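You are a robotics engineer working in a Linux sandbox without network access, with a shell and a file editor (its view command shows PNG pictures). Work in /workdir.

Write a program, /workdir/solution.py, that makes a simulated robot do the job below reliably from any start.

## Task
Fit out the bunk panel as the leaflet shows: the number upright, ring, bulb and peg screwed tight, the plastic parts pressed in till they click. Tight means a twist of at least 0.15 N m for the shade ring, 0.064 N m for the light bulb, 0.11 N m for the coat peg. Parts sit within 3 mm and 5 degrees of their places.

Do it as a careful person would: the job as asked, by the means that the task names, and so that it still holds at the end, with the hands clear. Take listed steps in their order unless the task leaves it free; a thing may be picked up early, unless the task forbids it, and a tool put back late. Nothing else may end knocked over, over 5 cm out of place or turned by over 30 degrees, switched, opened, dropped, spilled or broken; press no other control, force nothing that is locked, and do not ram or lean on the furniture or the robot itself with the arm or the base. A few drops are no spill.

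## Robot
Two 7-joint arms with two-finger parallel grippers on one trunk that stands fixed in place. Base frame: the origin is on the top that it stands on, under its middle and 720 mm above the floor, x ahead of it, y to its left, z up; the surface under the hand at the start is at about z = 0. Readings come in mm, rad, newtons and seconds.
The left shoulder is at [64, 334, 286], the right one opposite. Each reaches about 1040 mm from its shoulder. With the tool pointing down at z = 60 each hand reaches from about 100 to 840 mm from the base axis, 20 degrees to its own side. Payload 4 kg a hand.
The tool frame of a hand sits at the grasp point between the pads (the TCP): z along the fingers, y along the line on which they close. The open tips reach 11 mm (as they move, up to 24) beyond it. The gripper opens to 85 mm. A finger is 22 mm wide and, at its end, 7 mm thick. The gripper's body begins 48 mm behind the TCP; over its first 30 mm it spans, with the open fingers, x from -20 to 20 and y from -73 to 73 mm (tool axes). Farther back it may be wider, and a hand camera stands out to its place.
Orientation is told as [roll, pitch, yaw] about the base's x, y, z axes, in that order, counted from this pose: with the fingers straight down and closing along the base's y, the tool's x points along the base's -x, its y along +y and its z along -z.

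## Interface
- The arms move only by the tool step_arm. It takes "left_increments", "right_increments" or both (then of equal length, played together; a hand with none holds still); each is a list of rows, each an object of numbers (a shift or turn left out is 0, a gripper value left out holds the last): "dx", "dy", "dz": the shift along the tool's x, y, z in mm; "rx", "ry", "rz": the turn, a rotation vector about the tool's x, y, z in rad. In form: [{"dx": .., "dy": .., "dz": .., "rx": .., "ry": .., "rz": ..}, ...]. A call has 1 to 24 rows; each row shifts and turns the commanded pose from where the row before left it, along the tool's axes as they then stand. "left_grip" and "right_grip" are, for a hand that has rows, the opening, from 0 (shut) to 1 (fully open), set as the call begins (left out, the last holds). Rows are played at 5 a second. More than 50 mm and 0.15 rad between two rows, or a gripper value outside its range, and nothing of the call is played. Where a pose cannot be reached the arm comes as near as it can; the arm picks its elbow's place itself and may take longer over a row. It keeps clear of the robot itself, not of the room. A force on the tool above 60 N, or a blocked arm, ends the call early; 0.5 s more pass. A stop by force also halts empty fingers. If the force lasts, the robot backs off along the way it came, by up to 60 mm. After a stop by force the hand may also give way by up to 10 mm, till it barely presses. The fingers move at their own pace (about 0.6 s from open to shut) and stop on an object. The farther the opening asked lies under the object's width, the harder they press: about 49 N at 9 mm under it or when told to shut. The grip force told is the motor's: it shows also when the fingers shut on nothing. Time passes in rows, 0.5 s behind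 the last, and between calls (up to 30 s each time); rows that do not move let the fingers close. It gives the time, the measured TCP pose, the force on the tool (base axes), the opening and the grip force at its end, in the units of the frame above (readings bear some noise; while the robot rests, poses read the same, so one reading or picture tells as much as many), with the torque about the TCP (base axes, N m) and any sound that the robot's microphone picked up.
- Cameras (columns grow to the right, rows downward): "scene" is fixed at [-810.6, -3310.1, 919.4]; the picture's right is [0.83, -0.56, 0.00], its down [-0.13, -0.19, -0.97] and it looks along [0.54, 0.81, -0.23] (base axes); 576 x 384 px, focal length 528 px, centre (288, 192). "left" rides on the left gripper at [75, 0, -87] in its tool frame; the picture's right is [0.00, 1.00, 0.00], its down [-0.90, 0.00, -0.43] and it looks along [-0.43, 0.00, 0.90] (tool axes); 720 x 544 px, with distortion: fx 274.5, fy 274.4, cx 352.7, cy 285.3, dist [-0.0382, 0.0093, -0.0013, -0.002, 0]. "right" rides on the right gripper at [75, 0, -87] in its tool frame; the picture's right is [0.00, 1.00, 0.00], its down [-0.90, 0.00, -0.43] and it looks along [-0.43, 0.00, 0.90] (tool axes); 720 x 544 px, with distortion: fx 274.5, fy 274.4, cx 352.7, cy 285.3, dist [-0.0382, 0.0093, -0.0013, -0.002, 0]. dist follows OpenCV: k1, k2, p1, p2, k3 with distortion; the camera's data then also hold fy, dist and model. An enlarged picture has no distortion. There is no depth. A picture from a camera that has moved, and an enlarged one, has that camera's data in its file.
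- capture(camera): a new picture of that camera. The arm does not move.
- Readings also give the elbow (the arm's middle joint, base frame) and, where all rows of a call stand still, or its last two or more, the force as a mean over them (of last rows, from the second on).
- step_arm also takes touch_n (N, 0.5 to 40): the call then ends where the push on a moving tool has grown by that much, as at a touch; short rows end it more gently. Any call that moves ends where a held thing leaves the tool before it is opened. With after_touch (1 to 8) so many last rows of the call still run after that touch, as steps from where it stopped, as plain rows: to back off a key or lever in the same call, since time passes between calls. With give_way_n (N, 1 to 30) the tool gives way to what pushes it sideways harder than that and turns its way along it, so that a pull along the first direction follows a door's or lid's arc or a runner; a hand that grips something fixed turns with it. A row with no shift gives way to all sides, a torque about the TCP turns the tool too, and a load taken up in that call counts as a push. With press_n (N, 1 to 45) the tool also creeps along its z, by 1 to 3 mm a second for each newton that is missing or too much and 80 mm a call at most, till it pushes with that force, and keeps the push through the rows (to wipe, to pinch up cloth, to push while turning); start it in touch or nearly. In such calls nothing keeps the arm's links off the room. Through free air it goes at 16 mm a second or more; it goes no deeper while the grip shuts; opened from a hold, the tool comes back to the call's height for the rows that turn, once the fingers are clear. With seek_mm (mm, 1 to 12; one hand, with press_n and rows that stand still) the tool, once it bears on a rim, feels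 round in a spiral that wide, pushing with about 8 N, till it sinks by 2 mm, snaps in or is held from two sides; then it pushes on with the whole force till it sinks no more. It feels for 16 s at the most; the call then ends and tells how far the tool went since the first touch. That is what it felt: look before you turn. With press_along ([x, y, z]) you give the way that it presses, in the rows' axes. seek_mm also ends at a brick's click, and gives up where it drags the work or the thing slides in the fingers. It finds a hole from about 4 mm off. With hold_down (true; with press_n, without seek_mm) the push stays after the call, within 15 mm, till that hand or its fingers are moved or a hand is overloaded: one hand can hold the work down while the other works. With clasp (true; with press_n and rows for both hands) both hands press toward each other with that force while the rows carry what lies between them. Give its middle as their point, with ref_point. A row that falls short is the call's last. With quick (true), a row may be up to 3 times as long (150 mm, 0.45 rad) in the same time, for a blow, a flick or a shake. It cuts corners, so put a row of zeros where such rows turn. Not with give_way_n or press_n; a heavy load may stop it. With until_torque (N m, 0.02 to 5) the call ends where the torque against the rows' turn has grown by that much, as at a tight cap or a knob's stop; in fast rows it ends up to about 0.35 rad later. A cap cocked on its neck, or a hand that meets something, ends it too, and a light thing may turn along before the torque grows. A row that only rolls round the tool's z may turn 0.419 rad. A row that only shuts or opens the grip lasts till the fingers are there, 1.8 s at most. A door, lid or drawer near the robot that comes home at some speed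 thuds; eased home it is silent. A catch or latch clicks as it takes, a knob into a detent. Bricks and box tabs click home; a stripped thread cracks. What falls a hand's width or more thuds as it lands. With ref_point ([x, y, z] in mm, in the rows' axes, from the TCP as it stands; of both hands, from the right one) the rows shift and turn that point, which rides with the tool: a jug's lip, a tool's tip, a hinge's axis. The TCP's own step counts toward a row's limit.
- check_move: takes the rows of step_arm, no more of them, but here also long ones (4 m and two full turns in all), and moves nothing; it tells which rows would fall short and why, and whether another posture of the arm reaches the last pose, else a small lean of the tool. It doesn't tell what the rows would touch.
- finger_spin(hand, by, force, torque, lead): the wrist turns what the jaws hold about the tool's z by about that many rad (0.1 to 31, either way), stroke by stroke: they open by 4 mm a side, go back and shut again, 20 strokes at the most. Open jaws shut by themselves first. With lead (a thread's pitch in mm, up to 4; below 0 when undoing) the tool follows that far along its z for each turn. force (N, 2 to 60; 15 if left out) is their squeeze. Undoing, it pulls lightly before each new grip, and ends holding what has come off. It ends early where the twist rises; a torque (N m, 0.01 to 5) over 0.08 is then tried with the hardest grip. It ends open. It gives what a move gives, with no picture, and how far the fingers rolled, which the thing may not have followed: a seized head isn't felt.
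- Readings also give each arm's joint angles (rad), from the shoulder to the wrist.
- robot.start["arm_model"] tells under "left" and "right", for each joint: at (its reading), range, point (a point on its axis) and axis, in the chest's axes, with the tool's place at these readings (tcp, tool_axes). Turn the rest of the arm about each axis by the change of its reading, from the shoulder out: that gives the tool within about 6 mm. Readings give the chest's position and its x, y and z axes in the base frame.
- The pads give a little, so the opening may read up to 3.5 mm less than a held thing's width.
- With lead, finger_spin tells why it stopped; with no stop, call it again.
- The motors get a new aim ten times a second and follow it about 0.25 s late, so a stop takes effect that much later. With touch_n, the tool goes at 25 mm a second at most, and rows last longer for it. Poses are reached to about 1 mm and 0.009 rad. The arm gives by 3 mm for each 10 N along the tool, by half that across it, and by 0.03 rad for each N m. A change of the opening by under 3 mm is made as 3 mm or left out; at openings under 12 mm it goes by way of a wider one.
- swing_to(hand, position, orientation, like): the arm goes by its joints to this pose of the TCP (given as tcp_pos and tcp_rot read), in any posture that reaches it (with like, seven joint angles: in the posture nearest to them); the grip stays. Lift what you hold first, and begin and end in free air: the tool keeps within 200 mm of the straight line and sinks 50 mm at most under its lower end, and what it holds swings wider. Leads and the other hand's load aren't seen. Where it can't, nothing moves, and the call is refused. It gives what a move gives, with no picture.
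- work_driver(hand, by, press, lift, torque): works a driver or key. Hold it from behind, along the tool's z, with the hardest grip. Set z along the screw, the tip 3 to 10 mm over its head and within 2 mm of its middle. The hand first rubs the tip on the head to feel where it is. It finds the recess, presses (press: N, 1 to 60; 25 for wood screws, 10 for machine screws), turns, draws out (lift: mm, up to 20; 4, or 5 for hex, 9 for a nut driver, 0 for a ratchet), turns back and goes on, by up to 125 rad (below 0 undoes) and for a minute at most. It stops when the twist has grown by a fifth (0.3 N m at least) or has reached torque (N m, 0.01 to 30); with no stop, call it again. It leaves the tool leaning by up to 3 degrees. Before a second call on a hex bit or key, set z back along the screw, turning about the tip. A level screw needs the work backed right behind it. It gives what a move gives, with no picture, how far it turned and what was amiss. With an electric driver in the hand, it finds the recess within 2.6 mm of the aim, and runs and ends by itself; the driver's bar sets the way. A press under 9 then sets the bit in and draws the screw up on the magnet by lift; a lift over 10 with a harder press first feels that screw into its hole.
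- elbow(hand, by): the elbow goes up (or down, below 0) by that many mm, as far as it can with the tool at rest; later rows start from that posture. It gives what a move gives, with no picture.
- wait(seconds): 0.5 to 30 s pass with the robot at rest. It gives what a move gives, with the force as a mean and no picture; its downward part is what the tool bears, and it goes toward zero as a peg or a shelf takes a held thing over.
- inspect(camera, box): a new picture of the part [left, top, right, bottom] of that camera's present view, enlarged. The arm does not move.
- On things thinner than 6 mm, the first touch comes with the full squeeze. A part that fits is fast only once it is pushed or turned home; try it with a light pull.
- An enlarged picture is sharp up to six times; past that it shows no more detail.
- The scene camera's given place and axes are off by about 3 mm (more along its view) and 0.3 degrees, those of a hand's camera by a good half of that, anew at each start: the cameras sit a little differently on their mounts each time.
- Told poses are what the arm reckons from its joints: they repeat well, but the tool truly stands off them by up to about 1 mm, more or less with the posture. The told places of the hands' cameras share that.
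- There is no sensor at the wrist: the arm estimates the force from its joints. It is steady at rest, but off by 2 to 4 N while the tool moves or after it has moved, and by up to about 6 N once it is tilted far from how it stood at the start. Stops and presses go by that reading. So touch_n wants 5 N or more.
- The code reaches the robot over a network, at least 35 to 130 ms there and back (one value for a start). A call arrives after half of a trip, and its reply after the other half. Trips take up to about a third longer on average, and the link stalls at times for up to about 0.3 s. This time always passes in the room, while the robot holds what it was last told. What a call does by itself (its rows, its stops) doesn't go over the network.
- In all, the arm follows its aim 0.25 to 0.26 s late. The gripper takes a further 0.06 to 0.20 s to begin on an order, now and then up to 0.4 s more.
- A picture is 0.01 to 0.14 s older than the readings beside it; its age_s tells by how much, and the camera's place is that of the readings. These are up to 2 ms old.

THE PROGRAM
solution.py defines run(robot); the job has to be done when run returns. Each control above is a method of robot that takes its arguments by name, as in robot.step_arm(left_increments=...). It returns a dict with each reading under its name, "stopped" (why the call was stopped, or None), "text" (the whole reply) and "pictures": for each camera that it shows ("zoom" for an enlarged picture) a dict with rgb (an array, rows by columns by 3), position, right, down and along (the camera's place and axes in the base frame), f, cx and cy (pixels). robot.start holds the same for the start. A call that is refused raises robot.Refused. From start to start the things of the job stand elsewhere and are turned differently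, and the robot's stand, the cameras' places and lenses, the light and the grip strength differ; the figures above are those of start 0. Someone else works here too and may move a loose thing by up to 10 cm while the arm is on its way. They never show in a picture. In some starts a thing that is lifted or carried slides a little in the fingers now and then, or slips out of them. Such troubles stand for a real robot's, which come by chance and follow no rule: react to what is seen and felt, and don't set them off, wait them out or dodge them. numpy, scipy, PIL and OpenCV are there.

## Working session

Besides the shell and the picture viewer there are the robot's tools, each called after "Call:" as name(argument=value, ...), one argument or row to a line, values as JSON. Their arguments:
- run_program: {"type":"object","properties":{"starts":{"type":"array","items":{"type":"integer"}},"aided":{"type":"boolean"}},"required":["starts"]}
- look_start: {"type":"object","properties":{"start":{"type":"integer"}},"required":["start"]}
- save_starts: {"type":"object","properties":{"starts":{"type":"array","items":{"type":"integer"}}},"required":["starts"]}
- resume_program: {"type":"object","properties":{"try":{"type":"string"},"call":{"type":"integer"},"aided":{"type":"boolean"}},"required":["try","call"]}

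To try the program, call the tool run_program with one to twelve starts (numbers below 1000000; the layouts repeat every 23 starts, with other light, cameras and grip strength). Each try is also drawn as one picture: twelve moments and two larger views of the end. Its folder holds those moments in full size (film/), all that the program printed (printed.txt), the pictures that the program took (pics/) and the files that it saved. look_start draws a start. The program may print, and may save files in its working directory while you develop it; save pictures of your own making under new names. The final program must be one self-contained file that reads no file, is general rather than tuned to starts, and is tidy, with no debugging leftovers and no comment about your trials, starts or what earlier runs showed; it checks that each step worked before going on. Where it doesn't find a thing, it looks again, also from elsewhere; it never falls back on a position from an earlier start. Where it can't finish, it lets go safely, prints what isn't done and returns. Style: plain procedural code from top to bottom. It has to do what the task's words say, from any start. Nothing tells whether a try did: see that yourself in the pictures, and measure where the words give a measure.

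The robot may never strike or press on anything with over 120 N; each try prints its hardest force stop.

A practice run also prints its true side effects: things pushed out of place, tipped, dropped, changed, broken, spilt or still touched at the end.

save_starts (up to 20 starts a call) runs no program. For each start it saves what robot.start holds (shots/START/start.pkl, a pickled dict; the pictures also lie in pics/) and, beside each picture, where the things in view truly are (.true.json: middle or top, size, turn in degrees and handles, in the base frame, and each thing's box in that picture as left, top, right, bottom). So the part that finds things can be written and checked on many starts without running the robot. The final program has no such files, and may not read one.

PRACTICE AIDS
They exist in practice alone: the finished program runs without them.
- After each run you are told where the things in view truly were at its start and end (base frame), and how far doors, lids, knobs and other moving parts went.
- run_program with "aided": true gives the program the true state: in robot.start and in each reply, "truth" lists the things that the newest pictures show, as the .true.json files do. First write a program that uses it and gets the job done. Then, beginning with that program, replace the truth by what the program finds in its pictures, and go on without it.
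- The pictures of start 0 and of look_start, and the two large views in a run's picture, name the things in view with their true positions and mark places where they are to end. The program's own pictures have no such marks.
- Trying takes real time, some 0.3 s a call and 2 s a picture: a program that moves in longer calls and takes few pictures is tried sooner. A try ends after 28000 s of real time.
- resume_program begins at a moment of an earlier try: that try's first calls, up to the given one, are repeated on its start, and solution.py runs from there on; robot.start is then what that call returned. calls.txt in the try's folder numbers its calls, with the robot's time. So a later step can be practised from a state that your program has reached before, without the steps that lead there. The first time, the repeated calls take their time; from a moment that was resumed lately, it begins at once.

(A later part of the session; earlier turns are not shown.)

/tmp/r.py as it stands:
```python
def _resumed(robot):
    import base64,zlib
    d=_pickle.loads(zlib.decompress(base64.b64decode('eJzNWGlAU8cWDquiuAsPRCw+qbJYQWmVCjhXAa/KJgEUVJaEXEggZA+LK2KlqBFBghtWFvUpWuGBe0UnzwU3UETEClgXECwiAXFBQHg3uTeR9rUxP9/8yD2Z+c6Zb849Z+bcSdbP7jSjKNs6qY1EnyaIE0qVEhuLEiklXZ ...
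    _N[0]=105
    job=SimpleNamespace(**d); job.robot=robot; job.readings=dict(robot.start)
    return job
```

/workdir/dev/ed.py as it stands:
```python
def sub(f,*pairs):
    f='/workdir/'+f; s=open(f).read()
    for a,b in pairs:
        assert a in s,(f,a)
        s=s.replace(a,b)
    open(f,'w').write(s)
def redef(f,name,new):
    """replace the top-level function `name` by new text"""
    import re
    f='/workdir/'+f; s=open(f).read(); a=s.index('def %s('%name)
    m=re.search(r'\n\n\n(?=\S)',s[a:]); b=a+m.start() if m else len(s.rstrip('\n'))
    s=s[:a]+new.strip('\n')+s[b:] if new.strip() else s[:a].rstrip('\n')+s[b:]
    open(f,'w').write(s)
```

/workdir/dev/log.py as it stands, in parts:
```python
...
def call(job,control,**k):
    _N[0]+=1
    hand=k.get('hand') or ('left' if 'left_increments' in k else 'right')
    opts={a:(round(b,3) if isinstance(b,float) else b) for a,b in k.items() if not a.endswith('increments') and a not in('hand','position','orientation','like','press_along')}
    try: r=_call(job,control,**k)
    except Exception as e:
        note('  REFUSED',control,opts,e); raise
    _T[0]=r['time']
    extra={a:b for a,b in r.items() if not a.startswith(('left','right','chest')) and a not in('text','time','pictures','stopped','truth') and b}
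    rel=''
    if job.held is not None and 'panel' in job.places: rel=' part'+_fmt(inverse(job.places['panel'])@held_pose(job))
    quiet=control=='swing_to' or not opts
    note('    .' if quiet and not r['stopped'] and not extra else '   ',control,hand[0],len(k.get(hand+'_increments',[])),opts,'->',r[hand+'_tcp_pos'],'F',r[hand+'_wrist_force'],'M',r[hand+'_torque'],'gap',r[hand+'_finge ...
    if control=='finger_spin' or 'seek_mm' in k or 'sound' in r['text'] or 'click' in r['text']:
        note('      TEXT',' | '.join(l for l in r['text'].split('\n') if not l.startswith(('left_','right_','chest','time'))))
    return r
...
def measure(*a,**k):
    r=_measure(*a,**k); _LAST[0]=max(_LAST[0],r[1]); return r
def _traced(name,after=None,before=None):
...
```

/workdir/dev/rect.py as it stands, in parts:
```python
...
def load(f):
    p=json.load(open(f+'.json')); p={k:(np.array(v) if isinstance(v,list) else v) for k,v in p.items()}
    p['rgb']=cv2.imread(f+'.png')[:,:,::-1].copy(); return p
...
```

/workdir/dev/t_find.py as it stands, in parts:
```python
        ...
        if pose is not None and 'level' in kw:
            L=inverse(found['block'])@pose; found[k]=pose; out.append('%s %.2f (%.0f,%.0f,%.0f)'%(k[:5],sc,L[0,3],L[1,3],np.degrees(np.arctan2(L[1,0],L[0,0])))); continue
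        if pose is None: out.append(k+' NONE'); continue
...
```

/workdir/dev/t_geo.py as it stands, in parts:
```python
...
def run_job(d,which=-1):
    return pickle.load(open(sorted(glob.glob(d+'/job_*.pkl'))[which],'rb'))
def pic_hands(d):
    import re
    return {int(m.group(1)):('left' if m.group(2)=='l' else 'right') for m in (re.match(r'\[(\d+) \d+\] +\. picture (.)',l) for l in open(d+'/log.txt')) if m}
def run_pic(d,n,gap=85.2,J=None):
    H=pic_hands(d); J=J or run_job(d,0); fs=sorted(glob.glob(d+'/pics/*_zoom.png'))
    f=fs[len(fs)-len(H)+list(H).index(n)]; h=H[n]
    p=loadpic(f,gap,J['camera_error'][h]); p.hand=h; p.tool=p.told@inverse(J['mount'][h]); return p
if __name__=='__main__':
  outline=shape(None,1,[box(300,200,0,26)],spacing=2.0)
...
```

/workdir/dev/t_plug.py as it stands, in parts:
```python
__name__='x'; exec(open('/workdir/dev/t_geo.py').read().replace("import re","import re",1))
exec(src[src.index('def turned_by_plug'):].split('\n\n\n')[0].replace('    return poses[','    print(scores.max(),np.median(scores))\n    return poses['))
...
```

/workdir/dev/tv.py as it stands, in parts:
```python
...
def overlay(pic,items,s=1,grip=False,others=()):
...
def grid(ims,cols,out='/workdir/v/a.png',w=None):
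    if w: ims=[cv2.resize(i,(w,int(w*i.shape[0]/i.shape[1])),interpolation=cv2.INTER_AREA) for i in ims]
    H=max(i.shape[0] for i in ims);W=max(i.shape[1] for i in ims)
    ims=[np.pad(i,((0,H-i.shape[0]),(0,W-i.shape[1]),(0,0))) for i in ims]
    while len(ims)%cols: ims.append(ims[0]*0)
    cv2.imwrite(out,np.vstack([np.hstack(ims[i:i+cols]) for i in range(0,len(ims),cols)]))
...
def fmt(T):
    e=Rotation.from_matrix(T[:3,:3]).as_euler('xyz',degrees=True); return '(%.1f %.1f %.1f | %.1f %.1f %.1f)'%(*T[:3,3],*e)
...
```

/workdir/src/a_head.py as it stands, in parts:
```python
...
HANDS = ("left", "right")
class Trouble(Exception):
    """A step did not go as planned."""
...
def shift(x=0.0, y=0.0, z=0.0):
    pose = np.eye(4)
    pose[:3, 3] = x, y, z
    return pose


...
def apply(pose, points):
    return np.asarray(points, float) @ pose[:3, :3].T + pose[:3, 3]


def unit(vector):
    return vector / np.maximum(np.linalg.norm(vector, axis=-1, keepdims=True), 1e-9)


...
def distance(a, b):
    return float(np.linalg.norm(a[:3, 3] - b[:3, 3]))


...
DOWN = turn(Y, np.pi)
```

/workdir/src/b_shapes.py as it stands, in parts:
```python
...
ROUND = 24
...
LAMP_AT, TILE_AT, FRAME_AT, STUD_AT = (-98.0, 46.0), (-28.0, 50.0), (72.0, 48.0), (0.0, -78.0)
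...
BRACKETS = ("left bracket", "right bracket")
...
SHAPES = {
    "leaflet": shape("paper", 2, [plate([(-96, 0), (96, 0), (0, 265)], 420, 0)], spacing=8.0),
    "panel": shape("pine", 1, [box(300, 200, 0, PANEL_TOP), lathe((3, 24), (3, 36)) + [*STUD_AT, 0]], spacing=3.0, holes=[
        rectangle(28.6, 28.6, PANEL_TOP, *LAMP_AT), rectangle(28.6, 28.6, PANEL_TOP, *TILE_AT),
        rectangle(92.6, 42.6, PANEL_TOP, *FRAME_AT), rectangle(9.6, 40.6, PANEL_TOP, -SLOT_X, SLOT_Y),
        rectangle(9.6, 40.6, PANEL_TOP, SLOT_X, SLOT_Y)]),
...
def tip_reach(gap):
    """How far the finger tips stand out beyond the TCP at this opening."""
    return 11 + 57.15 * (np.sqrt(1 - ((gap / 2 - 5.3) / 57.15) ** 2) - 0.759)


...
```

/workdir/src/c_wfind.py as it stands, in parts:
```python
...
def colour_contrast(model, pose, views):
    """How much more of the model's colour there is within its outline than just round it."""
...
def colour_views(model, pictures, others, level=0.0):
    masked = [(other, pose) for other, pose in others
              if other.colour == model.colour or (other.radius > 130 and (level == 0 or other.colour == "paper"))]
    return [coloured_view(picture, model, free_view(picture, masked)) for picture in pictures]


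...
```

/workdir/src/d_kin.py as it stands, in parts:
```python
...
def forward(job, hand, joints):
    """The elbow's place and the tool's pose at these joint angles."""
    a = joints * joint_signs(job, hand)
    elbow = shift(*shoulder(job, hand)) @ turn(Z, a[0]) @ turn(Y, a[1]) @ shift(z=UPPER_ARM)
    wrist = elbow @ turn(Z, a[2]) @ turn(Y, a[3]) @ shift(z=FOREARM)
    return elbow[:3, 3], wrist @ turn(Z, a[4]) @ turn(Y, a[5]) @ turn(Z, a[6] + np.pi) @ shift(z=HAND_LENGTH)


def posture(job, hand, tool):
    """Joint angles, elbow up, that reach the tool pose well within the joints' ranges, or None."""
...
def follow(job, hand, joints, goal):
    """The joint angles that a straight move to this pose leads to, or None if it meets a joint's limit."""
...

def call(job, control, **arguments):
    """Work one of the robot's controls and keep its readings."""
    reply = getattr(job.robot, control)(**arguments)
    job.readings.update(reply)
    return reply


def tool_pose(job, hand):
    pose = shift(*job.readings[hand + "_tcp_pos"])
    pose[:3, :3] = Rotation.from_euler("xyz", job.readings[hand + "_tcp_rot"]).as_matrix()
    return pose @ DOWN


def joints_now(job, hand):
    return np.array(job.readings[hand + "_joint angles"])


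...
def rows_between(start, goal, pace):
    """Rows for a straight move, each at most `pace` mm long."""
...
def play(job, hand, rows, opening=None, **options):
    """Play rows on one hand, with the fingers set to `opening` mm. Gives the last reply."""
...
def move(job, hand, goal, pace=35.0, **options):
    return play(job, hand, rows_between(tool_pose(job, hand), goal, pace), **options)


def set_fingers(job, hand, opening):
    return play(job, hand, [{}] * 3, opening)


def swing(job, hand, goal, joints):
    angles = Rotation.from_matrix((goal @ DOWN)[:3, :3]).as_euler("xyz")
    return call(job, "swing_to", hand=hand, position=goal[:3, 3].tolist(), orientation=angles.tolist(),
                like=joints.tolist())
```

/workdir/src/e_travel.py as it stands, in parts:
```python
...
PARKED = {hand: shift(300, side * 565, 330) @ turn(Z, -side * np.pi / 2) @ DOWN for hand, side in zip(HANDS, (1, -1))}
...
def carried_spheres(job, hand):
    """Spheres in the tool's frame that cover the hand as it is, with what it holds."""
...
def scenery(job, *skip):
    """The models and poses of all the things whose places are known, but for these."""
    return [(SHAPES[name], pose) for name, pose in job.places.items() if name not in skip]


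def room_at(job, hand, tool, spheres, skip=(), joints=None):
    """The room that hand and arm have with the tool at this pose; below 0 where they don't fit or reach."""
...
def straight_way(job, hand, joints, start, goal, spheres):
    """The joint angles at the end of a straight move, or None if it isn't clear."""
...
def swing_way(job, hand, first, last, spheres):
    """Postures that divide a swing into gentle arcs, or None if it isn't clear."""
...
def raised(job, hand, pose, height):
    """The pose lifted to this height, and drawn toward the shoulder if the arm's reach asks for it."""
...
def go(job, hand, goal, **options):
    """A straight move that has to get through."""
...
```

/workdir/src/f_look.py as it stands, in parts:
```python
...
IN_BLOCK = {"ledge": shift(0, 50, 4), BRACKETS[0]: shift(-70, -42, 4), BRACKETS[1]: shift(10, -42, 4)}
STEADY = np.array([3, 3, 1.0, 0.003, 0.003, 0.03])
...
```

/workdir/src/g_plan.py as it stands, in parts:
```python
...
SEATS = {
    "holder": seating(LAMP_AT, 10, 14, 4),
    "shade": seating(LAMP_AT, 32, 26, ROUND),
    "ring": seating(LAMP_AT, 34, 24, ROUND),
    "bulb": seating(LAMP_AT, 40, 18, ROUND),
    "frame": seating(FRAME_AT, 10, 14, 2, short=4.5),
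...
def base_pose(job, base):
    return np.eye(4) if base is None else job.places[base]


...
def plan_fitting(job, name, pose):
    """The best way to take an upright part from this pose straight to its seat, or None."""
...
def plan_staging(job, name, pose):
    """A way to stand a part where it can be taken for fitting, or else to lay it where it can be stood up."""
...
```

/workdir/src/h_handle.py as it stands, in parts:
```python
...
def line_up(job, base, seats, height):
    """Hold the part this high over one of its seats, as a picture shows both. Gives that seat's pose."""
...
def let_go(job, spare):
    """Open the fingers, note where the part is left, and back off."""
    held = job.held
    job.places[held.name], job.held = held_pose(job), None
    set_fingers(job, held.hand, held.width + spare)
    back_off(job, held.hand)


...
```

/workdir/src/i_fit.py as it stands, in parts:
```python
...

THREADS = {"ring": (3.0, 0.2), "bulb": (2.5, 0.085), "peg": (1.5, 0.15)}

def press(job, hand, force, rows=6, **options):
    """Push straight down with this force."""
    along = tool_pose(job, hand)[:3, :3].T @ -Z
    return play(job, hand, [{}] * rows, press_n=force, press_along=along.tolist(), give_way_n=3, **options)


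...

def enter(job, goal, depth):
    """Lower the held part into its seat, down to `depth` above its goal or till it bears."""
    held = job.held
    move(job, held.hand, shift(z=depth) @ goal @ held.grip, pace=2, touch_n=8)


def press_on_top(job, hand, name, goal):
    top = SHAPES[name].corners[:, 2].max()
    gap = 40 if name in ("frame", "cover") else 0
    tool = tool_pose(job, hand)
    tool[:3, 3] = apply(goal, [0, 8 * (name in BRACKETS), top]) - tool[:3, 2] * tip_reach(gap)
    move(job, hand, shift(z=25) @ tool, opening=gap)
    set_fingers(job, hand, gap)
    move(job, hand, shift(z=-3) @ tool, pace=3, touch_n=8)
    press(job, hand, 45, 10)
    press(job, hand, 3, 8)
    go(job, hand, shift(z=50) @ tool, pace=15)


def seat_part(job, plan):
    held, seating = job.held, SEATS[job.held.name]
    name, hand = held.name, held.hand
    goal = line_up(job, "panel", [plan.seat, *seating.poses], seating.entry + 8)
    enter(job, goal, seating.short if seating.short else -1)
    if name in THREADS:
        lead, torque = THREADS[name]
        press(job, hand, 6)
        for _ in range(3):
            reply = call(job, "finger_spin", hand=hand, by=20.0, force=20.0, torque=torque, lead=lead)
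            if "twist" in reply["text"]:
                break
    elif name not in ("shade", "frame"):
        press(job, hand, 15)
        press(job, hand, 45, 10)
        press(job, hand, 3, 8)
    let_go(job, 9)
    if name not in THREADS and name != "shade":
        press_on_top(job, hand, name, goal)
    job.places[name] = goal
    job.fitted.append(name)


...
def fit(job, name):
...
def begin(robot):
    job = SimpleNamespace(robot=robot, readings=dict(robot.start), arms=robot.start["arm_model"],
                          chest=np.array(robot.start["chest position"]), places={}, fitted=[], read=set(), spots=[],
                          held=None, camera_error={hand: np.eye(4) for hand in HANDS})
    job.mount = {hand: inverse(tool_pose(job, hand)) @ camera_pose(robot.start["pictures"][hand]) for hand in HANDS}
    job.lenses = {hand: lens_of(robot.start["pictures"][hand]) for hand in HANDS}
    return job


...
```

View /workdir/start0/pics/000_scene.png

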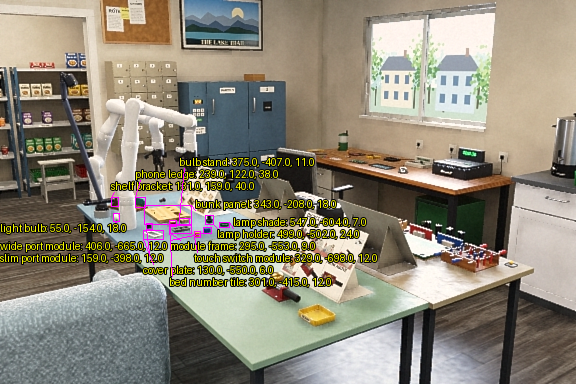

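```bash
cd /workdir && python3 dev/lg.py 013_start3 | tail -70; ls runs/013_start3 | head -50; ls runs/013_start3/film
```

```text
39  first_look
39 96s ===== holder
42  seen_again holder True a0.80 (500.2 -214.9 -0.1 | 0.1 0 -16.6)
42  look_from_aside holder True (500.2 -214.9 -0.1 | 0.1 0 -16.6)
46  seen_again holder True a0.77 (501 -214.8 0.2 | 0.1 -0.1 -16.7)
46  approach holder right cost 2.7 open 44 lean 0/0 base panel from (501 -214.8 0.2 | 0.1 0 -16.6) to (340.9 298.9 10 | 0 0 0)
54  held holder a0.79 (-0.1 -0.1 0.8 | -0.2 0.5 0)
54  base panel a0.97 change (0 -0.5 -0.5 | 0 0 0)
58   r 10 {press_n: 45} F [-0.7,-1.5,-0.5] gap 25.6 52 part(-98.4 46.6 9 | 1.2 -0.8 90.4) @10 the arm was blocked {heard: snap,}
66   r 10 {press_n: 45} -> [340.4,299,81.9] F [-0.5,-1.8,-0.1] gap 0 39 @10 the arm was blocked 
68 182s ===== shade
72  seen_again shade True a0.90 (406.1 -304.9 0.4 | 0.1 -0.1 -14.9)
72  approach shade right cost 3.1 open 76 lean 0/0 base panel from (406.1 -304.9 0.4 | 0.1 -0.1 -14.9) to (340.5 298.9 31.5 | 0 0 45)
80  held shade a0.78 (0.3 -0.5 -0.1 | -0.1 0.5 -1.1)
80  base panel a0.91 change (2.5 -0.1 0.1 | 0 0 -0.1)
82   r 18 {touch_n: 8} F [-0.3,2.2,0.9] gap 58 48.5 part(-98.4 45.6 35.7 | -0.2 -0.2 135.2) @18 touch 
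84 215s ===== ring
90  seen_again ring True a0.88 (516.9 590.7 1.2 | 0 0 7.2)
90  approach ring left cost 4.6 open 55 lean 0/0 base panel from (516.9 590.7 1.2 | 0 0 7.2) to (340.5 296.3 33.6 | 0 0 -15)
98  held ring a0.93 (0 -0.8 -0.2 | 0.1 0.3 0)
98  base panel a0.92 change (-1.7 1.1 0.8 | 0.1 0 0.1)
100   l 18 {touch_n: 8} F [-2.3,0.3,1.1] gap 35.2 50.9 part(-97.9 46.1 40.5 | 0 0 74.9) @17 touch 
102   finger_spin l 0 {by: 20,force: 20,torque: 0.2,lead: 3} F [-1.2,-1.8,0.5] gap 52 0.1 part(-97.9 47.2 36.3 | 1 0.4 -164.8) {fingers rolled: 16.755,strokes: 6}
103   finger_spin l 0 {by: 20,force: 20,torque: 0.2,lead: 3} F [-1.4,-0.6,-0.8] gap 52.4 0.1 part(-96.7 48.3 36.6 | 0.8 -0.5 -50.6) TIGHT {fingers rolled: 2.077,strokes: 3}
105 342s ===== bulb
105  plan_staging bulb right cost 3.8 open 63 lean 11/60 base stand from (148.7 112.9 5.4 | 0 71.1 159.8) to (375.1 -6.3 4.1 | 0 -0.1 120.1)
111  seen_again bulb True a0.86 (148.1 112.9 5.8 | 0 71 159.7)
111  approach bulb right cost 3.8 open 63 lean 11/60 base stand from (148.1 112.9 5.8 | 0 71 159.7) to (375.1 -6.3 4.1 | 0 -0.1 120.1)
120  held bulb a0.74 (0.1 0.3 1 | 0.1 0.8 -0.2)
120  base stand a0.87 change (-0.6 1.2 -0.5 | 0 0 0.1)
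129  seen_again bulb True a0.96 (374.1 -4.7 5.1 | 0 0 120.2)
129  approach bulb right cost 2.8 open 63 lean 0/0 base panel from (374.1 -4.7 5.1 | 0 0 120.2) to (341.4 298.1 40.3 | 0 0.1 135)
137  held bulb a0.83 (-1.1 -0.3 0.9 | -1.5 -0.6 0)
137  base panel a0.91 change (1.2 -0.4 -0.6 | 0 0 -0.9)
139   r 14 {touch_n: 8} F [-1.2,-1.4,1.9] gap 44 21.3 part(-98.6 46.4 46.4 | 0 0.1 -135) @14 touch 
141   finger_spin r 0 {by: 20,force: 20,torque: 0.085,lead: 2.5} F [-0.5,0.9,1.3] gap 64 0 part(-101.9 44.7 44 | 1.3 3.1 65.3) {fingers rolled: 15.359,strokes: 6}
142   finger_spin r 0 {by: 20,force: 20,torque: 0.085,lead: 2.5} F [-1.3,0.3,-0.9] gap 64 0.1 part(-100.1 46.3 43.7 | -0.6 0.5 -128.4) TIGHT {fingers rolled: 3.159,strokes: 4}
144 518s ===== frame
152  seen_again frame True a0.84 (164.4 -27.5 0.4 | -0.1 0 59)
152  approach frame left cost 5 open 72 lean 0/0 base panel from (164.4 -27.5 0.4 | -0.1 0 59) to (342 126.1 10 | -0.1 0.1 89.1)
160  held frame a0.88 (0.2 -0.2 -0.4 | -0.2 0.2 -0.1)
160  base panel a0.91 change (-0.8 0.9 0.4 | 0 0 0.1)
167   l 10 {touch_n: 8} -> [343,127,51.2] F [-1.9,-0.6,1.5] gap 40.4 0.2 @10 touch 
168   l 10 {press_n: 45} -> [345,126.8,48] F [-1.2,0,45.1] gap 43.2 13.2 {heard: snap,}
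169   l 8 {press_n: 3} -> [345.5,126.9,51.4] F [-1.7,-0.6,-0.3] gap 40 0 @4 the held thing left the tool 
170 564s ===== orange module
176  seen_again orange module True a0.94 (259.4 22.1 12.4 | 121.7 90 18.1)
179  seen_again orange module True a0.95 (260.3 21.5 12.3 | -151.1 90 105.4)
179  look_from_aside orange module True (260.3 21.5 12.3 | -151.1 90 105.4)
179  plan_staging orange module left cost 5.2 open 50 lean 30/60 base None from (260.3 21.5 12.3 | -151.1 90 105.4) to (460 -120 0 | 0 0 0)
185  seen_again orange module True a0.94 (260.1 20.6 12.8 | 48.4 89.9 -55.1)
185  approach orange module left cost 5.2 open 50 lean 30/60 base None from (260.1 20.6 12.8 | 48.4 89.9 -55.1) to (460 -120 0 | 0 0 0)
191   REFUSED swing_to it found no way there; nothing moved
191  Traceback (most recent call last):
Refused: it found no way there; nothing moved
calls.txt
film
film.png
job_039_holder.pkl
job_068_shade.pkl
job_084_ring.pkl
job_105_bulb.pkl
job_144_frame.pkl
job_170_orange_module.pkl
log.txt
o042_seen_holder.jpg
o046_seen_holder.jpg
o054_held_holder.jpg
o072_seen_shade.jpg
o080_held_shade.jpg
o090_seen_ring.jpg
o098_held_ring.jpg
o111_seen_bulb.jpg
o120_held_bulb.jpg
o129_seen_bulb.jpg
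o137_held_bulb.jpg
o152_seen_frame.jpg
o160_held_frame.jpg
o176_seen_orange_module.jpg
o179_seen_orange_module.jpg
o185_seen_orange_module.jpg
pics
printed.txt
solution.py
00_0s.png
01_25s.png
02_47s.png
03_79s.png
04_130s.png
05_155s.png
06_194s.png
07_228s.png
08_338s.png
09_403s.png
10_543s.png
11_609s.png
```

View /workdir/runs/013_start3/film.png

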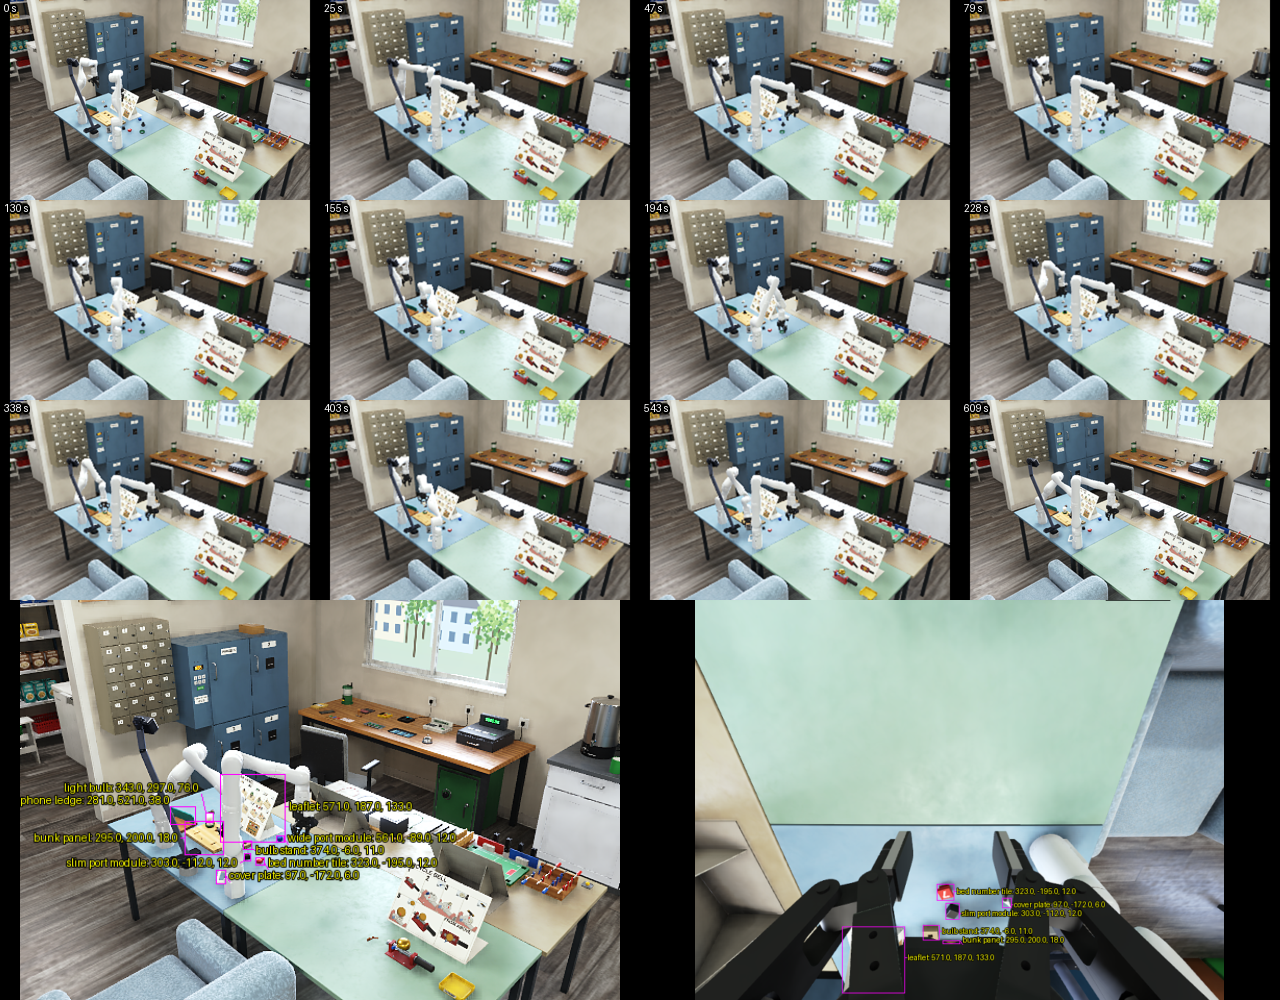

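```bash
cd /workdir && python3 dev/lg.py 013_start3 185 -vv | cut -c1-220; sed -n 1,3p runs/013_start3/calls.txt; tail -12 runs/013_start3/calls.txt | cut -c1-400; cat dev/tv.py
```

```text
185  seen_again orange module True a0.94 (260.3 21.5 12.3 | -151.1 90 105.4) -> (260.1 20.6 12.8 | 48.4 89.9 -55.1)
185  approach orange module left cost 5.2 open 50 lean 30/60 base None from (260.1 20.6 12.8 | 48.4 89.9 -55.1) to (460 -120 0 | 0 0 0)
186   l 1 {left_grip: 0.588} -> [247.9,-32.3,80.6] F [0,-0.5,0] M [0.15,0.02,0.14] gap 50 0 
187   l 13 {touch_n: 9} -> [254.5,-3.4,28.6] F [-1.1,-0.2,1.7] M [-0.03,-0.04,0.04] gap 50 0.1 
188   l 3 {left_grip: 0.235} -> [254.5,-3.4,28.5] F [-1.1,-0.4,1.8] M [-0.03,-0.04,0.04] gap 32 51.6 
189   l 5 -> [254.6,-2,63.3] F [-0.7,-0.3,-0.8] M [0.18,-0.06,-0.28] gap 32 51.6 part(178 -33.2 47.4 | 130.7 89.6 118) 
190   l 2 -> [254.5,-2.8,130.4] F [-2.4,-1.6,-0.6] M [0.28,-0.32,-0.18] gap 32 51.5 part(178.9 -33.3 114.5 | 130.7 89.6 118) 
191   REFUSED swing_to it found no way there; nothing moved
191  Traceback (most recent call last):
Refused: it found no way there; nothing moved
1 1.2 s step_arm
2 6.6 s swing_to
3 7.4 s step_arm
179 584.4 s inspect
180 591.0 s swing_to
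181 591.7 s step_arm
182 595.3 s swing_to
183 598.6 s swing_to
184 599.6 s step_arm
185 599.7 s inspect
186 601.4 s step_arm
187 604.6 s step_arm
188 606.6 s step_arm
189 608.2 s step_arm
190 609.2 s step_arm
"""offline helpers"""
import sys,json,glob,pickle,os,time
src=''.join(open(f).read() for f in sorted(glob.glob('/workdir/src/*.py')))
exec(src)
MOUNT=np.eye(4); MOUNT[:3]=np.column_stack([[0,1,0],[-0.9026,0,-0.4305],[-0.4305,0,0.9026],[74.8,0,-87.6]])
def loadpic(f,gap=85.2,err=np.eye(4)):
    f=f[:-4] if f.endswith('.png') else f
    d=json.load(open(f+'.json')); rgb=cv2.imread(f+'.png')[:,:,::-1].astype(np.float32)
    if 'dist' in d:
        K=np.array([[d['f'],0,d['cx']-.5],[0,d['fy'],d['cy']-.5],[0,0,1]]); rgb=cv2.undistort(rgb,K,np.array(d['dist']))
    told=camera_pose(d)
    return SimpleNamespace(rgb=rgb,f=d['f'],told=told,centre=np.array([d['cx'],d['cy']])-.5,pose=told@err,tool=told@inverse(MOUNT),gripper=gripper_solids(gap),colours=None)
def overlay(pic,items,s=1,grip=False,others=()):
    im=cv2.resize(pic.rgb[:,:,::-1].astype(np.uint8),None,fx=s,fy=s,interpolation=cv2.INTER_CUBIC)
    for m,T in items:
        P,n,w=visible_edges(m,T,pic,others)
        for p,ww in zip(project(pic,apply(T,P)),w):
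            cv2.circle(im,tuple((((p+.5)*s-.5)*8).round().astype(int).tolist()),6,(255,0,255) if ww==1 else (0,255,255),-1,cv2.LINE_AA,3)
    if grip:
        for b in pic.gripper:
            cv2.polylines(im,[cv2.convexHull((project(pic,apply(pic.tool,b.points))*s).astype(np.int32))],True,(0,255,0),1)
    return im
def grid(ims,cols,out='/workdir/v/a.png',w=None):
    if w: ims=[cv2.resize(i,(w,int(w*i.shape[0]/i.shape[1])),interpolation=cv2.INTER_AREA) for i in ims]
    H=max(i.shape[0] for i in ims);W=max(i.shape[1] for i in ims)
    ims=[np.pad(i,((0,H-i.shape[0]),(0,W-i.shape[1]),(0,0))) for i in ims]
    while len(ims)%cols: ims.append(ims[0]*0)
    cv2.imwrite(out,np.vstack([np.hstack(ims[i:i+cols]) for i in range(0,len(ims),cols)]))
def P(x,y,yaw,z=0): return shift(x,y,z)@turn(Z,np.radians(yaw))
def fmt(T):
    e=Rotation.from_matrix(T[:3,:3]).as_euler('xyz',degrees=True); return '(%.1f %.1f %.1f | %.1f %.1f %.1f)'%(*T[:3,3],*e)
TRUE={}
for s in range(23):
    TRUE[s]={}
    for c in ['scene','left','right']:
        for t in json.load(open(f'/workdir/shots/{s}/pics/000_{c}.true.json'))['things']: TRUE[s][t['name']]=t
NAMES={'panel':'bunk panel','leaflet':'leaflet','block':'slotted block','stand':'bulb stand','holder':'lamp holder','shade':'lamp shade','ring':'shade ring','bulb':'light bulb','frame':'module frame','orange module':'touch switch module','blue module':'wide port module','black module':'slim port module','cover':'cover plate','peg':'coat peg','tile':'bed number tile','ledge':'phone ledge'}
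def survey_sets():
    out={}
    for d in sorted(glob.glob('/workdir/runs/00[78]_start*')):
        s=int(d.split('start')[1]); out[s]=sorted(glob.glob(d+'/pics/*_zoom.png'))
    return out
```

```bash
cd /workdir && python3 - <<'EOF'
exec(open('/workdir/dev/ed.py').read())
redef('src/d_kin.py','call','''
def call(job, control, **arguments):
    """Work one of the robot's controls and keep its readings."""
    reply = getattr(job.robot, control)(**arguments)
    job.readings.update(reply)
    job.clicks += any(sound in str(reply.get("heard")) for sound in ("snap", "click"))
    return reply
''')
redef('src/d_kin.py','swing','''
def swing(job, hand, goal, joints):
    """Go to a pose by the joints, into this posture. Tells whether the robot found a way."""
    angles = Rotation.from_matrix((goal @ DOWN)[:3, :3]).as_euler("xyz")
    try:
        reply = call(job, "swing_to", hand=hand, position=goal[:3, 3].tolist(), orientation=angles.tolist(),
                     like=joints.tolist())
    except job.robot.Refused:
        return False
    if reply["stopped"]:
        raise Trouble(f"the {hand} arm was stopped ({reply['stopped']})")
    return True
''')
redef('src/e_travel.py','travel','''
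def lowest(job, hand, tool, spheres, margin):
    """The least height at which the tool, turned as it is, has this much room at its place."""
    tool = shift(z=margin - np.min(apply(tool, spheres[:, :3])[:, 2] - spheres[:, 3])) @ tool
    while tool[2, 3] < 420:
        lack = margin - room_at(job, hand, tool, spheres)
        if lack < 1:
            return tool[2, 3]
        tool = shift(z=np.clip(lack, 8, 60)) @ tool
    return np.inf


def low_way(job, hand, goal, spheres, margin):
    """Tool poses that lead round things, or just over them, to the goal. None if there is no such way."""
    start, joints = tool_pose(job, hand), joints_now(job, hand)
    last, way = posture(job, hand, goal), (goal[:3, 3] - start[:3, 3]) * [1, 1, 0]
    count = int(max(np.linalg.norm(way) / 25, np.abs(last - joints).max() / 0.13)) + 2
    lanes = np.arange(-6, 7)
    poses = np.empty((count, len(lanes), 4, 4))
    for i, share in enumerate(np.linspace(0, 1, count)):
        turned = start if i == 0 else goal if i == count - 1 else forward(job, hand, joints + share * (last - joints))[1]
        for k, lane in enumerate(lanes):
            poses[i, k] = turned
            poses[i, k, :3, 3] = start[:3, 3] + share * way + 30 * lane * unit(np.cross(Z, way))
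            in_reach = abs(lane) <= min(i, count - 1 - i)
            poses[i, k, 2, 3] = lowest(job, hand, poses[i, k], spheres, margin) if in_reach else np.inf
    change = np.abs(lanes[:, None] - lanes)
    change = np.where(change > 1, np.inf, 12.0 * change)
    totals = [poses[0, :, 2, 3]]
    for heights in poses[1:, :, 2, 3]:
        totals.append(heights + (totals[-1] + change).min(axis=1))
    if totals[-1].min() == np.inf:
        return None
    chosen = [totals[-1].argmin()]
    for total in totals[-2::-1]:
        chosen.insert(0, (total + change[chosen[0]]).argmin())
    path, steps = poses[np.arange(count), chosen], np.abs(np.arange(count)[:, None] - np.arange(count))
    path[:, 2, 3] = (np.maximum(path[:, 2, 3], np.r_[start[2, 3], np.zeros(count - 2), goal[2, 3]])
                     - 25 * np.maximum(steps - 1, 0)).max(axis=1)
    for pose in path:
        joints = follow(job, hand, joints, pose)
        if joints is None or room_at(job, hand, pose, spheres, joints=joints) < margin / 2:
            return None
    return [start, *path, goal]


def creep(job, hand, goal, margin):
    """Bring the tool to a pose by a low way with this much room. Tells whether there was one."""
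    path = low_way(job, hand, goal, carried_spheres(job, hand), margin)
    if path is None:
        return False
    rows = [row for a, b in zip(path, path[1:]) if not np.allclose(a, b) for row in rows_between(a, b, 36)]
    stopped = play(job, hand, rows)["stopped"]
    if stopped:
        raise Trouble(f"the {hand} arm was stopped ({stopped})")
    go(job, hand, goal)
    return True


def fly(job, hand, goal, height):
    """Bring the tool to a pose by a swing at this height. Tells whether that could be done."""
    spheres, start = carried_spheres(job, hand), tool_pose(job, hand)
    up, over = raised(job, hand, start, height), raised(job, hand, goal, height)
    first, last = straight_way(job, hand, joints_now(job, hand), start, up, spheres), posture(job, hand, over)
    if first is None or last is None or straight_way(job, hand, last, over, goal, spheres) is None:
        return False
    if swing_way(job, hand, first, last, spheres) is None:
        return False
    go(job, hand, up)
    stages = swing_way(job, hand, joints_now(job, hand), last, spheres)
    if stages is None:
        return False
    poses = [forward(job, hand, stage)[1] for stage in stages[:-1]] + [over]
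    if not all(swing(job, hand, pose, stage) for pose, stage in zip(poses, stages)):
        return False
    go(job, hand, goal)
    return True


def travel(job, hand, goal):
    """Bring the tool to this pose by a clear way, with the other arm parked. A held part is carried low."""
    other = HANDS[1 - HANDS.index(hand)]
    if goal is not PARKED[hand] and distance(tool_pose(job, other), PARKED[other]) > 20:
        travel(job, other, PARKED[other])
    start, joints, wanted = tool_pose(job, hand), joints_now(job, hand), posture(job, hand, goal)
    if wanted is None:
        raise Trouble(f"the {hand} arm does not reach")
    laden = job.held is not None and job.held.hand == hand
    if np.abs(wanted - joints).max() < 1.0 and not (laden and distance(start, goal) > 40):
        last = straight_way(job, hand, joints, start, goal, carried_spheres(job, hand))
        if last is not None and (laden or np.abs(wanted - last).max() < 0.3):
            return go(job, hand, goal)
    if laden and creep(job, hand, goal, 14):
        return
    if not any(fly(job, hand, goal, height) for height in (0, 100, 130, 170, 220, 280, 340, 400)) \\
            and not creep(job, hand, goal, 25):
        raise Trouble(f"no clear way for the {hand} arm")
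''')
sub('src/i_fit.py',('spots=[],\n','spots=[],\n                          clicks=0,\n'))
sub('src/g_plan.py',('seating(LAMP_AT, 40, 18, ROUND)','seating(LAMP_AT, 38, 20, ROUND)'))
sub('src/i_fit.py',('{"ring": (3.0, 0.2), "bulb": (2.5, 0.085), "peg": (1.5, 0.15)}','{"ring": (2.0, 0.25), "bulb": (2.8, 0.1), "peg": (1.5, 0.17)}'))
redef('src/i_fit.py','enter','''
def enter(job, goal, depth):
    """Lower the held part into its seat, down to `depth` above its goal or till it bears."""
    held = job.held
    move(job, held.hand, shift(z=depth) @ goal @ held.grip, pace=3, touch_n=8)


def press_home(job, hand, clicks):
    """Press harder and harder till there has been a click, then ease off."""
    for force in (18, 32, 45):
        if job.clicks > clicks:
            break
        press(job, hand, force, 7)
    press(job, hand, 3, 7)
''')
redef('src/i_fit.py','press_on_top','''
def press_on_top(job, hand, name, goal):
    top = SHAPES[name].corners[:, 2].max()
    gap = 40 if name in ("frame", "cover") else 0
    tool = tool_pose(job, hand)
    tool[:3, 3] = apply(goal, [0, 8 * (name in BRACKETS), top]) - tool[:3, 2] * tip_reach(gap)
    move(job, hand, shift(z=25) @ tool, opening=gap)
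    set_fingers(job, hand, gap)
    move(job, hand, shift(z=-3) @ tool, pace=3, touch_n=8)
    press_home(job, hand, job.clicks)
    go(job, hand, shift(z=50) @ tool, pace=15)
''')
redef('src/i_fit.py','seat_part','''
def seat_part(job, plan):
    held, seating, clicks = job.held, SEATS[job.held.name], job.clicks
    name, hand = held.name, held.hand
    goal = line_up(job, "panel", [plan.seat, *seating.poses], seating.entry + 8)
    enter(job, goal, seating.short if seating.short else -4)
    if name in THREADS:
        lead, torque = THREADS[name]
        press(job, hand, 6)
        for _ in range(3):
            reply = call(job, "finger_spin", hand=hand, by=20.0, force=20.0, torque=torque, lead=lead)
            if "twist" in str(reply["stopped"]):
                break
    elif name not in ("shade", "frame"):
        press_home(job, hand, clicks)
    let_go(job, 9)
    if name not in THREADS and name != "shade" and job.clicks == clicks:
        press_on_top(job, hand, name, goal)
    job.places[name] = goal
    job.fitted.append(name)
''')
EOF
cat >> dev/log.py <<'EOF'
def _lw(job,r,b,hand,goal,spheres,margin):
    if r is None: return 'None'
    return '%d poses z %s'%(len(r),' '.join('%.0f'%p[2,3] for p in r[::max(1,len(r)//8)]))
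_traced('low_way',_lw)
EOF
cat > dev/e10.py <<'EOF'
def _run(robot):
    job=_resumed(robot); job.clicks=0
    for name in SEATS:
        if name not in job.fitted: fit(job,name)
EOF
cat > dev/t_low.py <<'EOF'
exec(open('/workdir/dev/t_geo.py').read())
J=pickle.load(open('/workdir/runs/013_start3/job_170_orange_module.pkl','rb')); job=SimpleNamespace(**J)
st=pickle.load(open('/workdir/shots/3/start.pkl','rb')); job.readings=dict(st)
def put(hand,T,gap):
    job.readings[hand+'_tcp_pos']=T[:3,3]; job.readings[hand+'_tcp_rot']=Rotation.from_matrix((T@DOWN)[:3,:3]).as_euler('xyz'); job.readings[hand+'_joint angles']=posture(job,hand,T); job.readings[hand+'_finger_gap']=gap
for name in list(SEATS)[5:]:
  for it in range(3):
    pose=job.places[name]; plan=plan_fitting(job,name,pose) or plan_staging(job,name,pose)
    job.held=SimpleNamespace(name=name,hand=plan.hand,grip=plan.grip); job.places.pop(name)
    put(plan.hand,shift(z=35)@pose@plan.grip,plan.width)
    g=base_pose(job,plan.base)@plan.seat; t=time.time()
    p=low_way(job,plan.hand,shift(z=SEATS[name].entry+8 if plan.base=='panel' else 12)@g@plan.grip,carried_spheres(job,plan.hand),14)
    print(name,plan.hand,plan.base,'%.1fs'%(time.time()-t),p and (len(p),' '.join('%.0f,%.0f,%.0f'%tuple(q[:3,3]) for q in p[::len(p)//6+1])))
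    job.places[name]=g; job.held=None
    if plan.base=='panel': break
EOF
OMP_NUM_THREADS=1 python3 dev/t_low.py
```

```text
numpy/lib/_nanfunctions_impl.py:1214: RuntimeWarning: Mean of empty slice
  return np.nanmean(a, axis, out=out, keepdims=keepdims)
Traceback (most recent call last):
  File "/workdir/dev/t_low.py", line 1, in <module>
    exec(open('/workdir/dev/t_geo.py').read())
    ~~~~^^^^^^^^^^^^^^^^^^^^^^^^^^^^^^^^^^^^^^
  File "<string>", line 34, in <module>
ValueError: cannot reshape array of size 1 into shape (4)
```

```bash
cd /workdir && python3 - <<'EOF'
s=open('dev/t_geo.py').read(); open('dev/t_geo.py','w').write(s[:s.index("if __name__")])
EOF
OMP_NUM_THREADS=1 python3 dev/t_low.py
```

```text
orange module right panel 0.1s (10, '257,9,76 269,30,100 294,72,97 319,114,89 343,156,89')
blue module right None 0.8s (25, '570,-91,62 561,-127,74 548,-165,52 500,-119,51 475,-130,48')
blue module left panel 0.3s (14, '460,-120,78 412,-88,57 298,-59,57 321,34,89 343,127,98')
black module right None 0.2s (18, '296,-108,63 318,-113,51 348,-120,52 378,-127,49 408,-134,41')
black module right panel 0.2s (13, '400,-120,78 389,-76,57 313,-26,65 325,47,89 343,98,78')
cover left panel 0.7s (28, '97,-171,59 182,-162,38 255,-121,38 304,-62,62 353,-2,70 356,96,80')
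peg left None 0.0s (8, '262,34,84 266,15,87 274,-25,63 282,-64,63')
peg right panel 0.2s (14, '280,-60,82 240,-20,61 164,38,69 147,109,69 218,201,101')
tile left panel 0.6s (24, '323,-194,73 327,-114,52 303,-12,60 279,90,76 284,190,84')
left bracket left None 0.2s (19, '468,463,82 472,524,69 455,530,71 438,535,73 413,511,75')
left bracket left None 0.2s (16, '400,501,99 400,497,82 401,491,84 402,485,84 402,479,84 403,475,81')
left bracket left panel 0.2s (13, '399,482,105 369,443,85 324,384,113 279,325,109 249,285,102')
right bracket left panel 0.5s (19, '198,497,109 237,430,103 249,334,140 261,238,145 244,139,109')
ledge left panel 0.5s (17, '281,527,112 278,480,115 243,411,138 239,340,191 234,269,166 260,196,170')
```

```bash
cd /workdir && grep -A22 "first_look" runs/013_start3/log.txt | cut -c1-150 | head -24; grep -A24 -E "^(shelf bracket|slotted block|phone ledge|coat peg)" summ.txt | grep -E "^[a-z]|^   3 "; python3 - <<'EOF'
import json
for c in ['scene','left','right']:
    for t in json.load(open(f'/workdir/shots/3/pics/000_{c}.true.json'))['things']:
        if 'brack' in t['name'] or 'peg' in t['name']: print(c,t)
EOF
```

```text
[39 96] first_look 
   leaflet (572.0 188.6 1.1 | -0.1 -0.2 86.6)
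   panel (294.9 200.9 0.0 | 0.0 0.0 -90.0)
   block (232.1 512.9 -0.0 | -0.0 0.0 -80.0)
   ledge (281.7 523.1 4.6 | 0.2 0.0 -80.1)
   left bracket (413.2 459.8 34.4 | -90.0 0.1 -86.5)
   right bracket (192.4 496.4 3.9 | 0.0 0.1 -80.1)
   cover (96.6 -171.3 0.1 | -0.2 -0.1 -135.0)
   frame (164.6 -26.4 -0.4 | -0.1 -0.1 58.7)
   shade (406.3 -305.8 -0.4 | 0.0 0.1 -11.0)
   tile (322.9 -194.4 -0.0 | 0.0 -0.0 20.5)
   holder (500.9 -214.7 -1.6 | -0.0 0.0 -14.4)
   orange module (256.9 8.6 -2.0 | 0.2 0.0 -102.5)
   blue module (546.8 -84.0 11.7 | 105.1 90.0 88.3)
   black module (317.3 -118.3 12.1 | -161.7 89.9 -7.1)
   stand (375.1 -6.3 0.1 | 0.1 0.0 0.1)
   bulb (148.7 112.9 5.4 | 0.0 71.1 159.8)
   ring (517.1 591.3 -0.1 | 0.0 0.0 7.6)
   peg (262.1 38.9 -0.0 | -0.0 -0.0 -3.5)
{'left': '(1.2 0.7 -0.6 | 0.0 0.1 -0.1)', 'right': '(0.6 -0.4 -1.8 | 0.0 0.0 0.0)'} missing [] cpu 36.5
[39 96] ===== holder
[40 130]     . swing_to r 0 {} -> [412.5, -147.2, 82.4] F [-0.2, -0.7, 0.1] M [0.04, -0.17, 0.0] gap 85.2 0.1   
[41 131]     . step_arm r 1 {} -> [412.5, -146.9, 83.6] F [-0.4, -1.2, -0.3] M [-0.04, -0.07, 0.01] gap 85.2 0.0   
coat peg
   3 [462.0, 461.0, 14.0] [30.0, 30.0, 40.0] 164.0 80 [-5.0, 32.0] 
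cover plate
   3 [97.0, -172.0, 6.0] [114.0, 58.0, 12.0] 46.0 0 [0.0, 12.0] 
phone ledge
   3 [281.0, 521.0, 38.0] [230.0, 9.0, 68.0] -80.0 0 [4.0, 72.0] 
shade ring
shelf bracket
   3 [194.0, 495.0, 40.0] [9.0, 64.0, 71.0] -80.0 0 [4.0, 75.0] 
slotted block
   3 [232.0, 512.0, 9.0] [244.0, 144.0, 18.0] -80.0 0 [0.0, 18.0] 
touch switch module
   3 [256.0, 7.0, 12.0] [24.0, 32.0, 30.0] 55.0 90 [0.0, 24.0] 
scene {'name': 'shelf bracket', 'centre': [194.0, 495.0, 40.0], 'size': [9.0, 64.0, 71.0], 'yaw': -80.0, 'tilt': 0, 'foot_top_z': [4.0, 75.0]}
scene {'name': 'coat peg', 'centre': [462.0, 461.0, 14.0], 'size': [30.0, 30.0, 40.0], 'yaw': 164.0, 'tilt': 80, 'foot_top_z': [-5.0, 32.0]}
left {'name': 'shelf bracket', 'centre': [194.0, 495.0, 40.0], 'size': [9.0, 64.0, 71.0], 'yaw': -80.0, 'tilt': 0, 'foot_top_z': [4.0, 75.0], 'box': [244, -3, 258, 5]}
left {'name': 'coat peg', 'centre': [462.0, 461.0, 14.0], 'size': [30.0, 30.0, 40.0], 'yaw': 164.0, 'tilt': 80, 'foot_top_z': [-5.0, 32.0], 'box': [236, 231, 263, 267]}
right {'name': 'shelf bracket', 'centre': [194.0, 495.0, 40.0], 'size': [9.0, 64.0, 71.0], 'yaw': -80.0, 'tilt': 0, 'foot_top_z': [4.0, 75.0]}
right {'name': 'coat peg', 'centre': [462.0, 461.0, 14.0], 'size': [30.0, 30.0, 40.0], 'yaw': 164.0, 'tilt': 80, 'foot_top_z': [-5.0, 32.0], 'box': [620, 263, 655, 293]}
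```

```bash
cd /workdir && ls runs/013_start3/pics/*.png | head -20; grep -E "^[a-z]" summ.txt | tr '\n' ';'; python3 - <<'EOF'
import json,collections
for s in range(23):
    out=set()
    for c in ['scene','left','right']:
        for t in json.load(open(f'/workdir/shots/{s}/pics/000_{c}.true.json'))['things']:
            if 'brack' in t['name'] or 'block' in t['name']: out.add((t['name'][:9],*t['centre'][:2],t['yaw']))
    print(s,sorted(out))
EOF
```

```text
runs/013_start3/pics/000_left.png
runs/013_start3/pics/000_right.png
runs/013_start3/pics/000_scene.png
runs/013_start3/pics/012_zoom.png
runs/013_start3/pics/015_zoom.png
runs/013_start3/pics/019_zoom.png
runs/013_start3/pics/023_zoom.png
runs/013_start3/pics/026_zoom.png
runs/013_start3/pics/030_zoom.png
runs/013_start3/pics/034_zoom.png
runs/013_start3/pics/038_zoom.png
runs/013_start3/pics/046_zoom.png
runs/013_start3/pics/050_zoom.png
runs/013_start3/pics/054_zoom.png
runs/013_start3/pics/059_zoom.png
runs/013_start3/pics/069_zoom.png
runs/013_start3/pics/090_zoom.png
runs/013_start3/pics/100_zoom.png
runs/013_start3/pics/111_zoom.png
runs/013_start3/pics/121_zoom.png
bed number tile;bulb stand;bunk panel;coat peg;cover plate;lamp holder;lamp shade;leaflet;light bulb;module frame;phone ledge;shade ring;shelf bracket;slim port module;slotted block;touch switch module;wide port module;0 [('shelf bra', 131.0, 159.0, -71.0), ('shelf bra', 157.0, 83.0, -71.0)]
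1 [('shelf bra', 221.0, 570.0, -86.0), ('shelf bra', 227.0, 490.0, -86.0), ('slotted b', 266.0, 502.0, -86.0)]
2 [('shelf bra', 213.0, 517.0, -86.0), ('shelf bra', 218.0, 437.0, -86.0), ('slotted b', 257.0, 450.0, -86.0)]
3 [('shelf bra', 194.0, 495.0, -80.0), ('slotted b', 232.0, 512.0, -80.0)]
4 [('shelf bra', 312.0, 396.0, -106.0), ('shelf bra', 334.0, 472.0, -106.0)]
5 [('shelf bra', 278.0, 614.0, -85.0), ('shelf bra', 284.0, 534.0, -85.0)]
6 [('shelf bra', 202.0, 200.0, -95.0), ('shelf bra', 209.0, 280.0, -95.0)]
7 [('shelf bra', 231.0, 577.0, -89.0), ('shelf bra', 233.0, 497.0, -89.0), ('slotted b', 273.0, 508.0, -89.0)]
8 [('shelf bra', 277.0, 463.0, -76.0), ('shelf bra', 296.0, 385.0, -76.0), ('slotted b', 333.0, 404.0, -76.0)]
9 [('shelf bra', 154.0, 609.0, -96.0), ('slotted b', 186.0, 536.0, -96.0)]
10 [('shelf bra', 161.0, 108.0, -90.0), ('shelf bra', 162.0, 188.0, -90.0)]
11 [('shelf bra', 172.0, 495.0, -95.0), ('shelf bra', 180.0, 575.0, -95.0)]
12 [('shelf bra', 222.0, 223.0, -108.0), ('shelf bra', 247.0, 299.0, -108.0)]
13 [('shelf bra', 170.0, 120.0, -121.0), ('shelf bra', 210.0, 189.0, -121.0)]
14 [('shelf bra', 181.0, 330.0, -95.0), ('shelf bra', 188.0, 410.0, -95.0), ('slotted b', 222.0, 337.0, -95.0)]
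15 [('shelf bra', 214.0, 196.0, -92.0), ('shelf bra', 217.0, 276.0, -92.0), ('slotted b', 255.0, 205.0, -92.0)]
16 [('shelf bra', 194.0, 379.0, -105.0), ('shelf bra', 214.0, 457.0, -105.0)]
17 [('shelf bra', 181.0, 389.0, -95.0), ('shelf bra', 189.0, 468.0, -95.0)]
18 [('shelf bra', 296.0, 518.0, -99.0), ('shelf bra', 309.0, 597.0, -99.0)]
19 [('shelf bra', 233.0, 403.0, -91.0), ('shelf bra', 234.0, 483.0, -91.0)]
20 [('shelf bra', 248.0, 369.0, -88.0), ('shelf bra', 251.0, 289.0, -88.0)]
21 [('shelf bra', 180.0, 404.0, -98.0), ('shelf bra', 191.0, 483.0, -98.0)]
22 [('shelf bra', 255.0, 379.0, -90.0), ('shelf bra', 256.0, 459.0, -90.0), ('slotted b', 295.0, 389.0, -90.0)]
```

```bash
cd /workdir && cat > /tmp/a.py <<'EOF'
exec(open('/workdir/dev/t_geo.py').read())
d='runs/013_start3'; J=run_job(d,0); H=pic_hands(d); print(H)
job=SimpleNamespace(**J)
pics=[run_pic(d,n) for n in list(H)[:10]]
name='left bracket'
pose=job.places['block']@IN_BLOCK[name]
job.places={k:v for k,v in job.places.items() if k in('leaflet','panel','block','ledge')}
model,others=SHAPES[name],scenery(job,name)
p2,a=measure(model,pose,pics,STEADY,others); print(fmt(pose),fmt(p2),a,colour_contrast(model,p2,colour_views(model,pics,others,level=1.0)))
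grid([overlay(p,[(model,pose)]) for p in pics[1:3]],2)
EOF
python3 /tmp/a.py
```

```text
{9: 'left', 12: 'left', 15: 'left', 18: 'right', 21: 'right', 24: 'right', 27: 'left', 30: 'left', 36: 'right', 39: 'right', 42: 'right', 46: 'right', 54: 'right', 72: 'right', 80: 'right', 90: 'left', 98: 'left', 111: 'right', 120: 'right', 129: 'right', 137: 'right', 152: 'left', 160: 'left', 176: 'right', 179: 'right', 185: 'left'}
(178.6 574.5 4.0 | -0.0 0.0 -80.0) (178.3 575.4 4.0 | 0.0 0.2 -80.0) 0.712148945923044 0.2078374310274869
```

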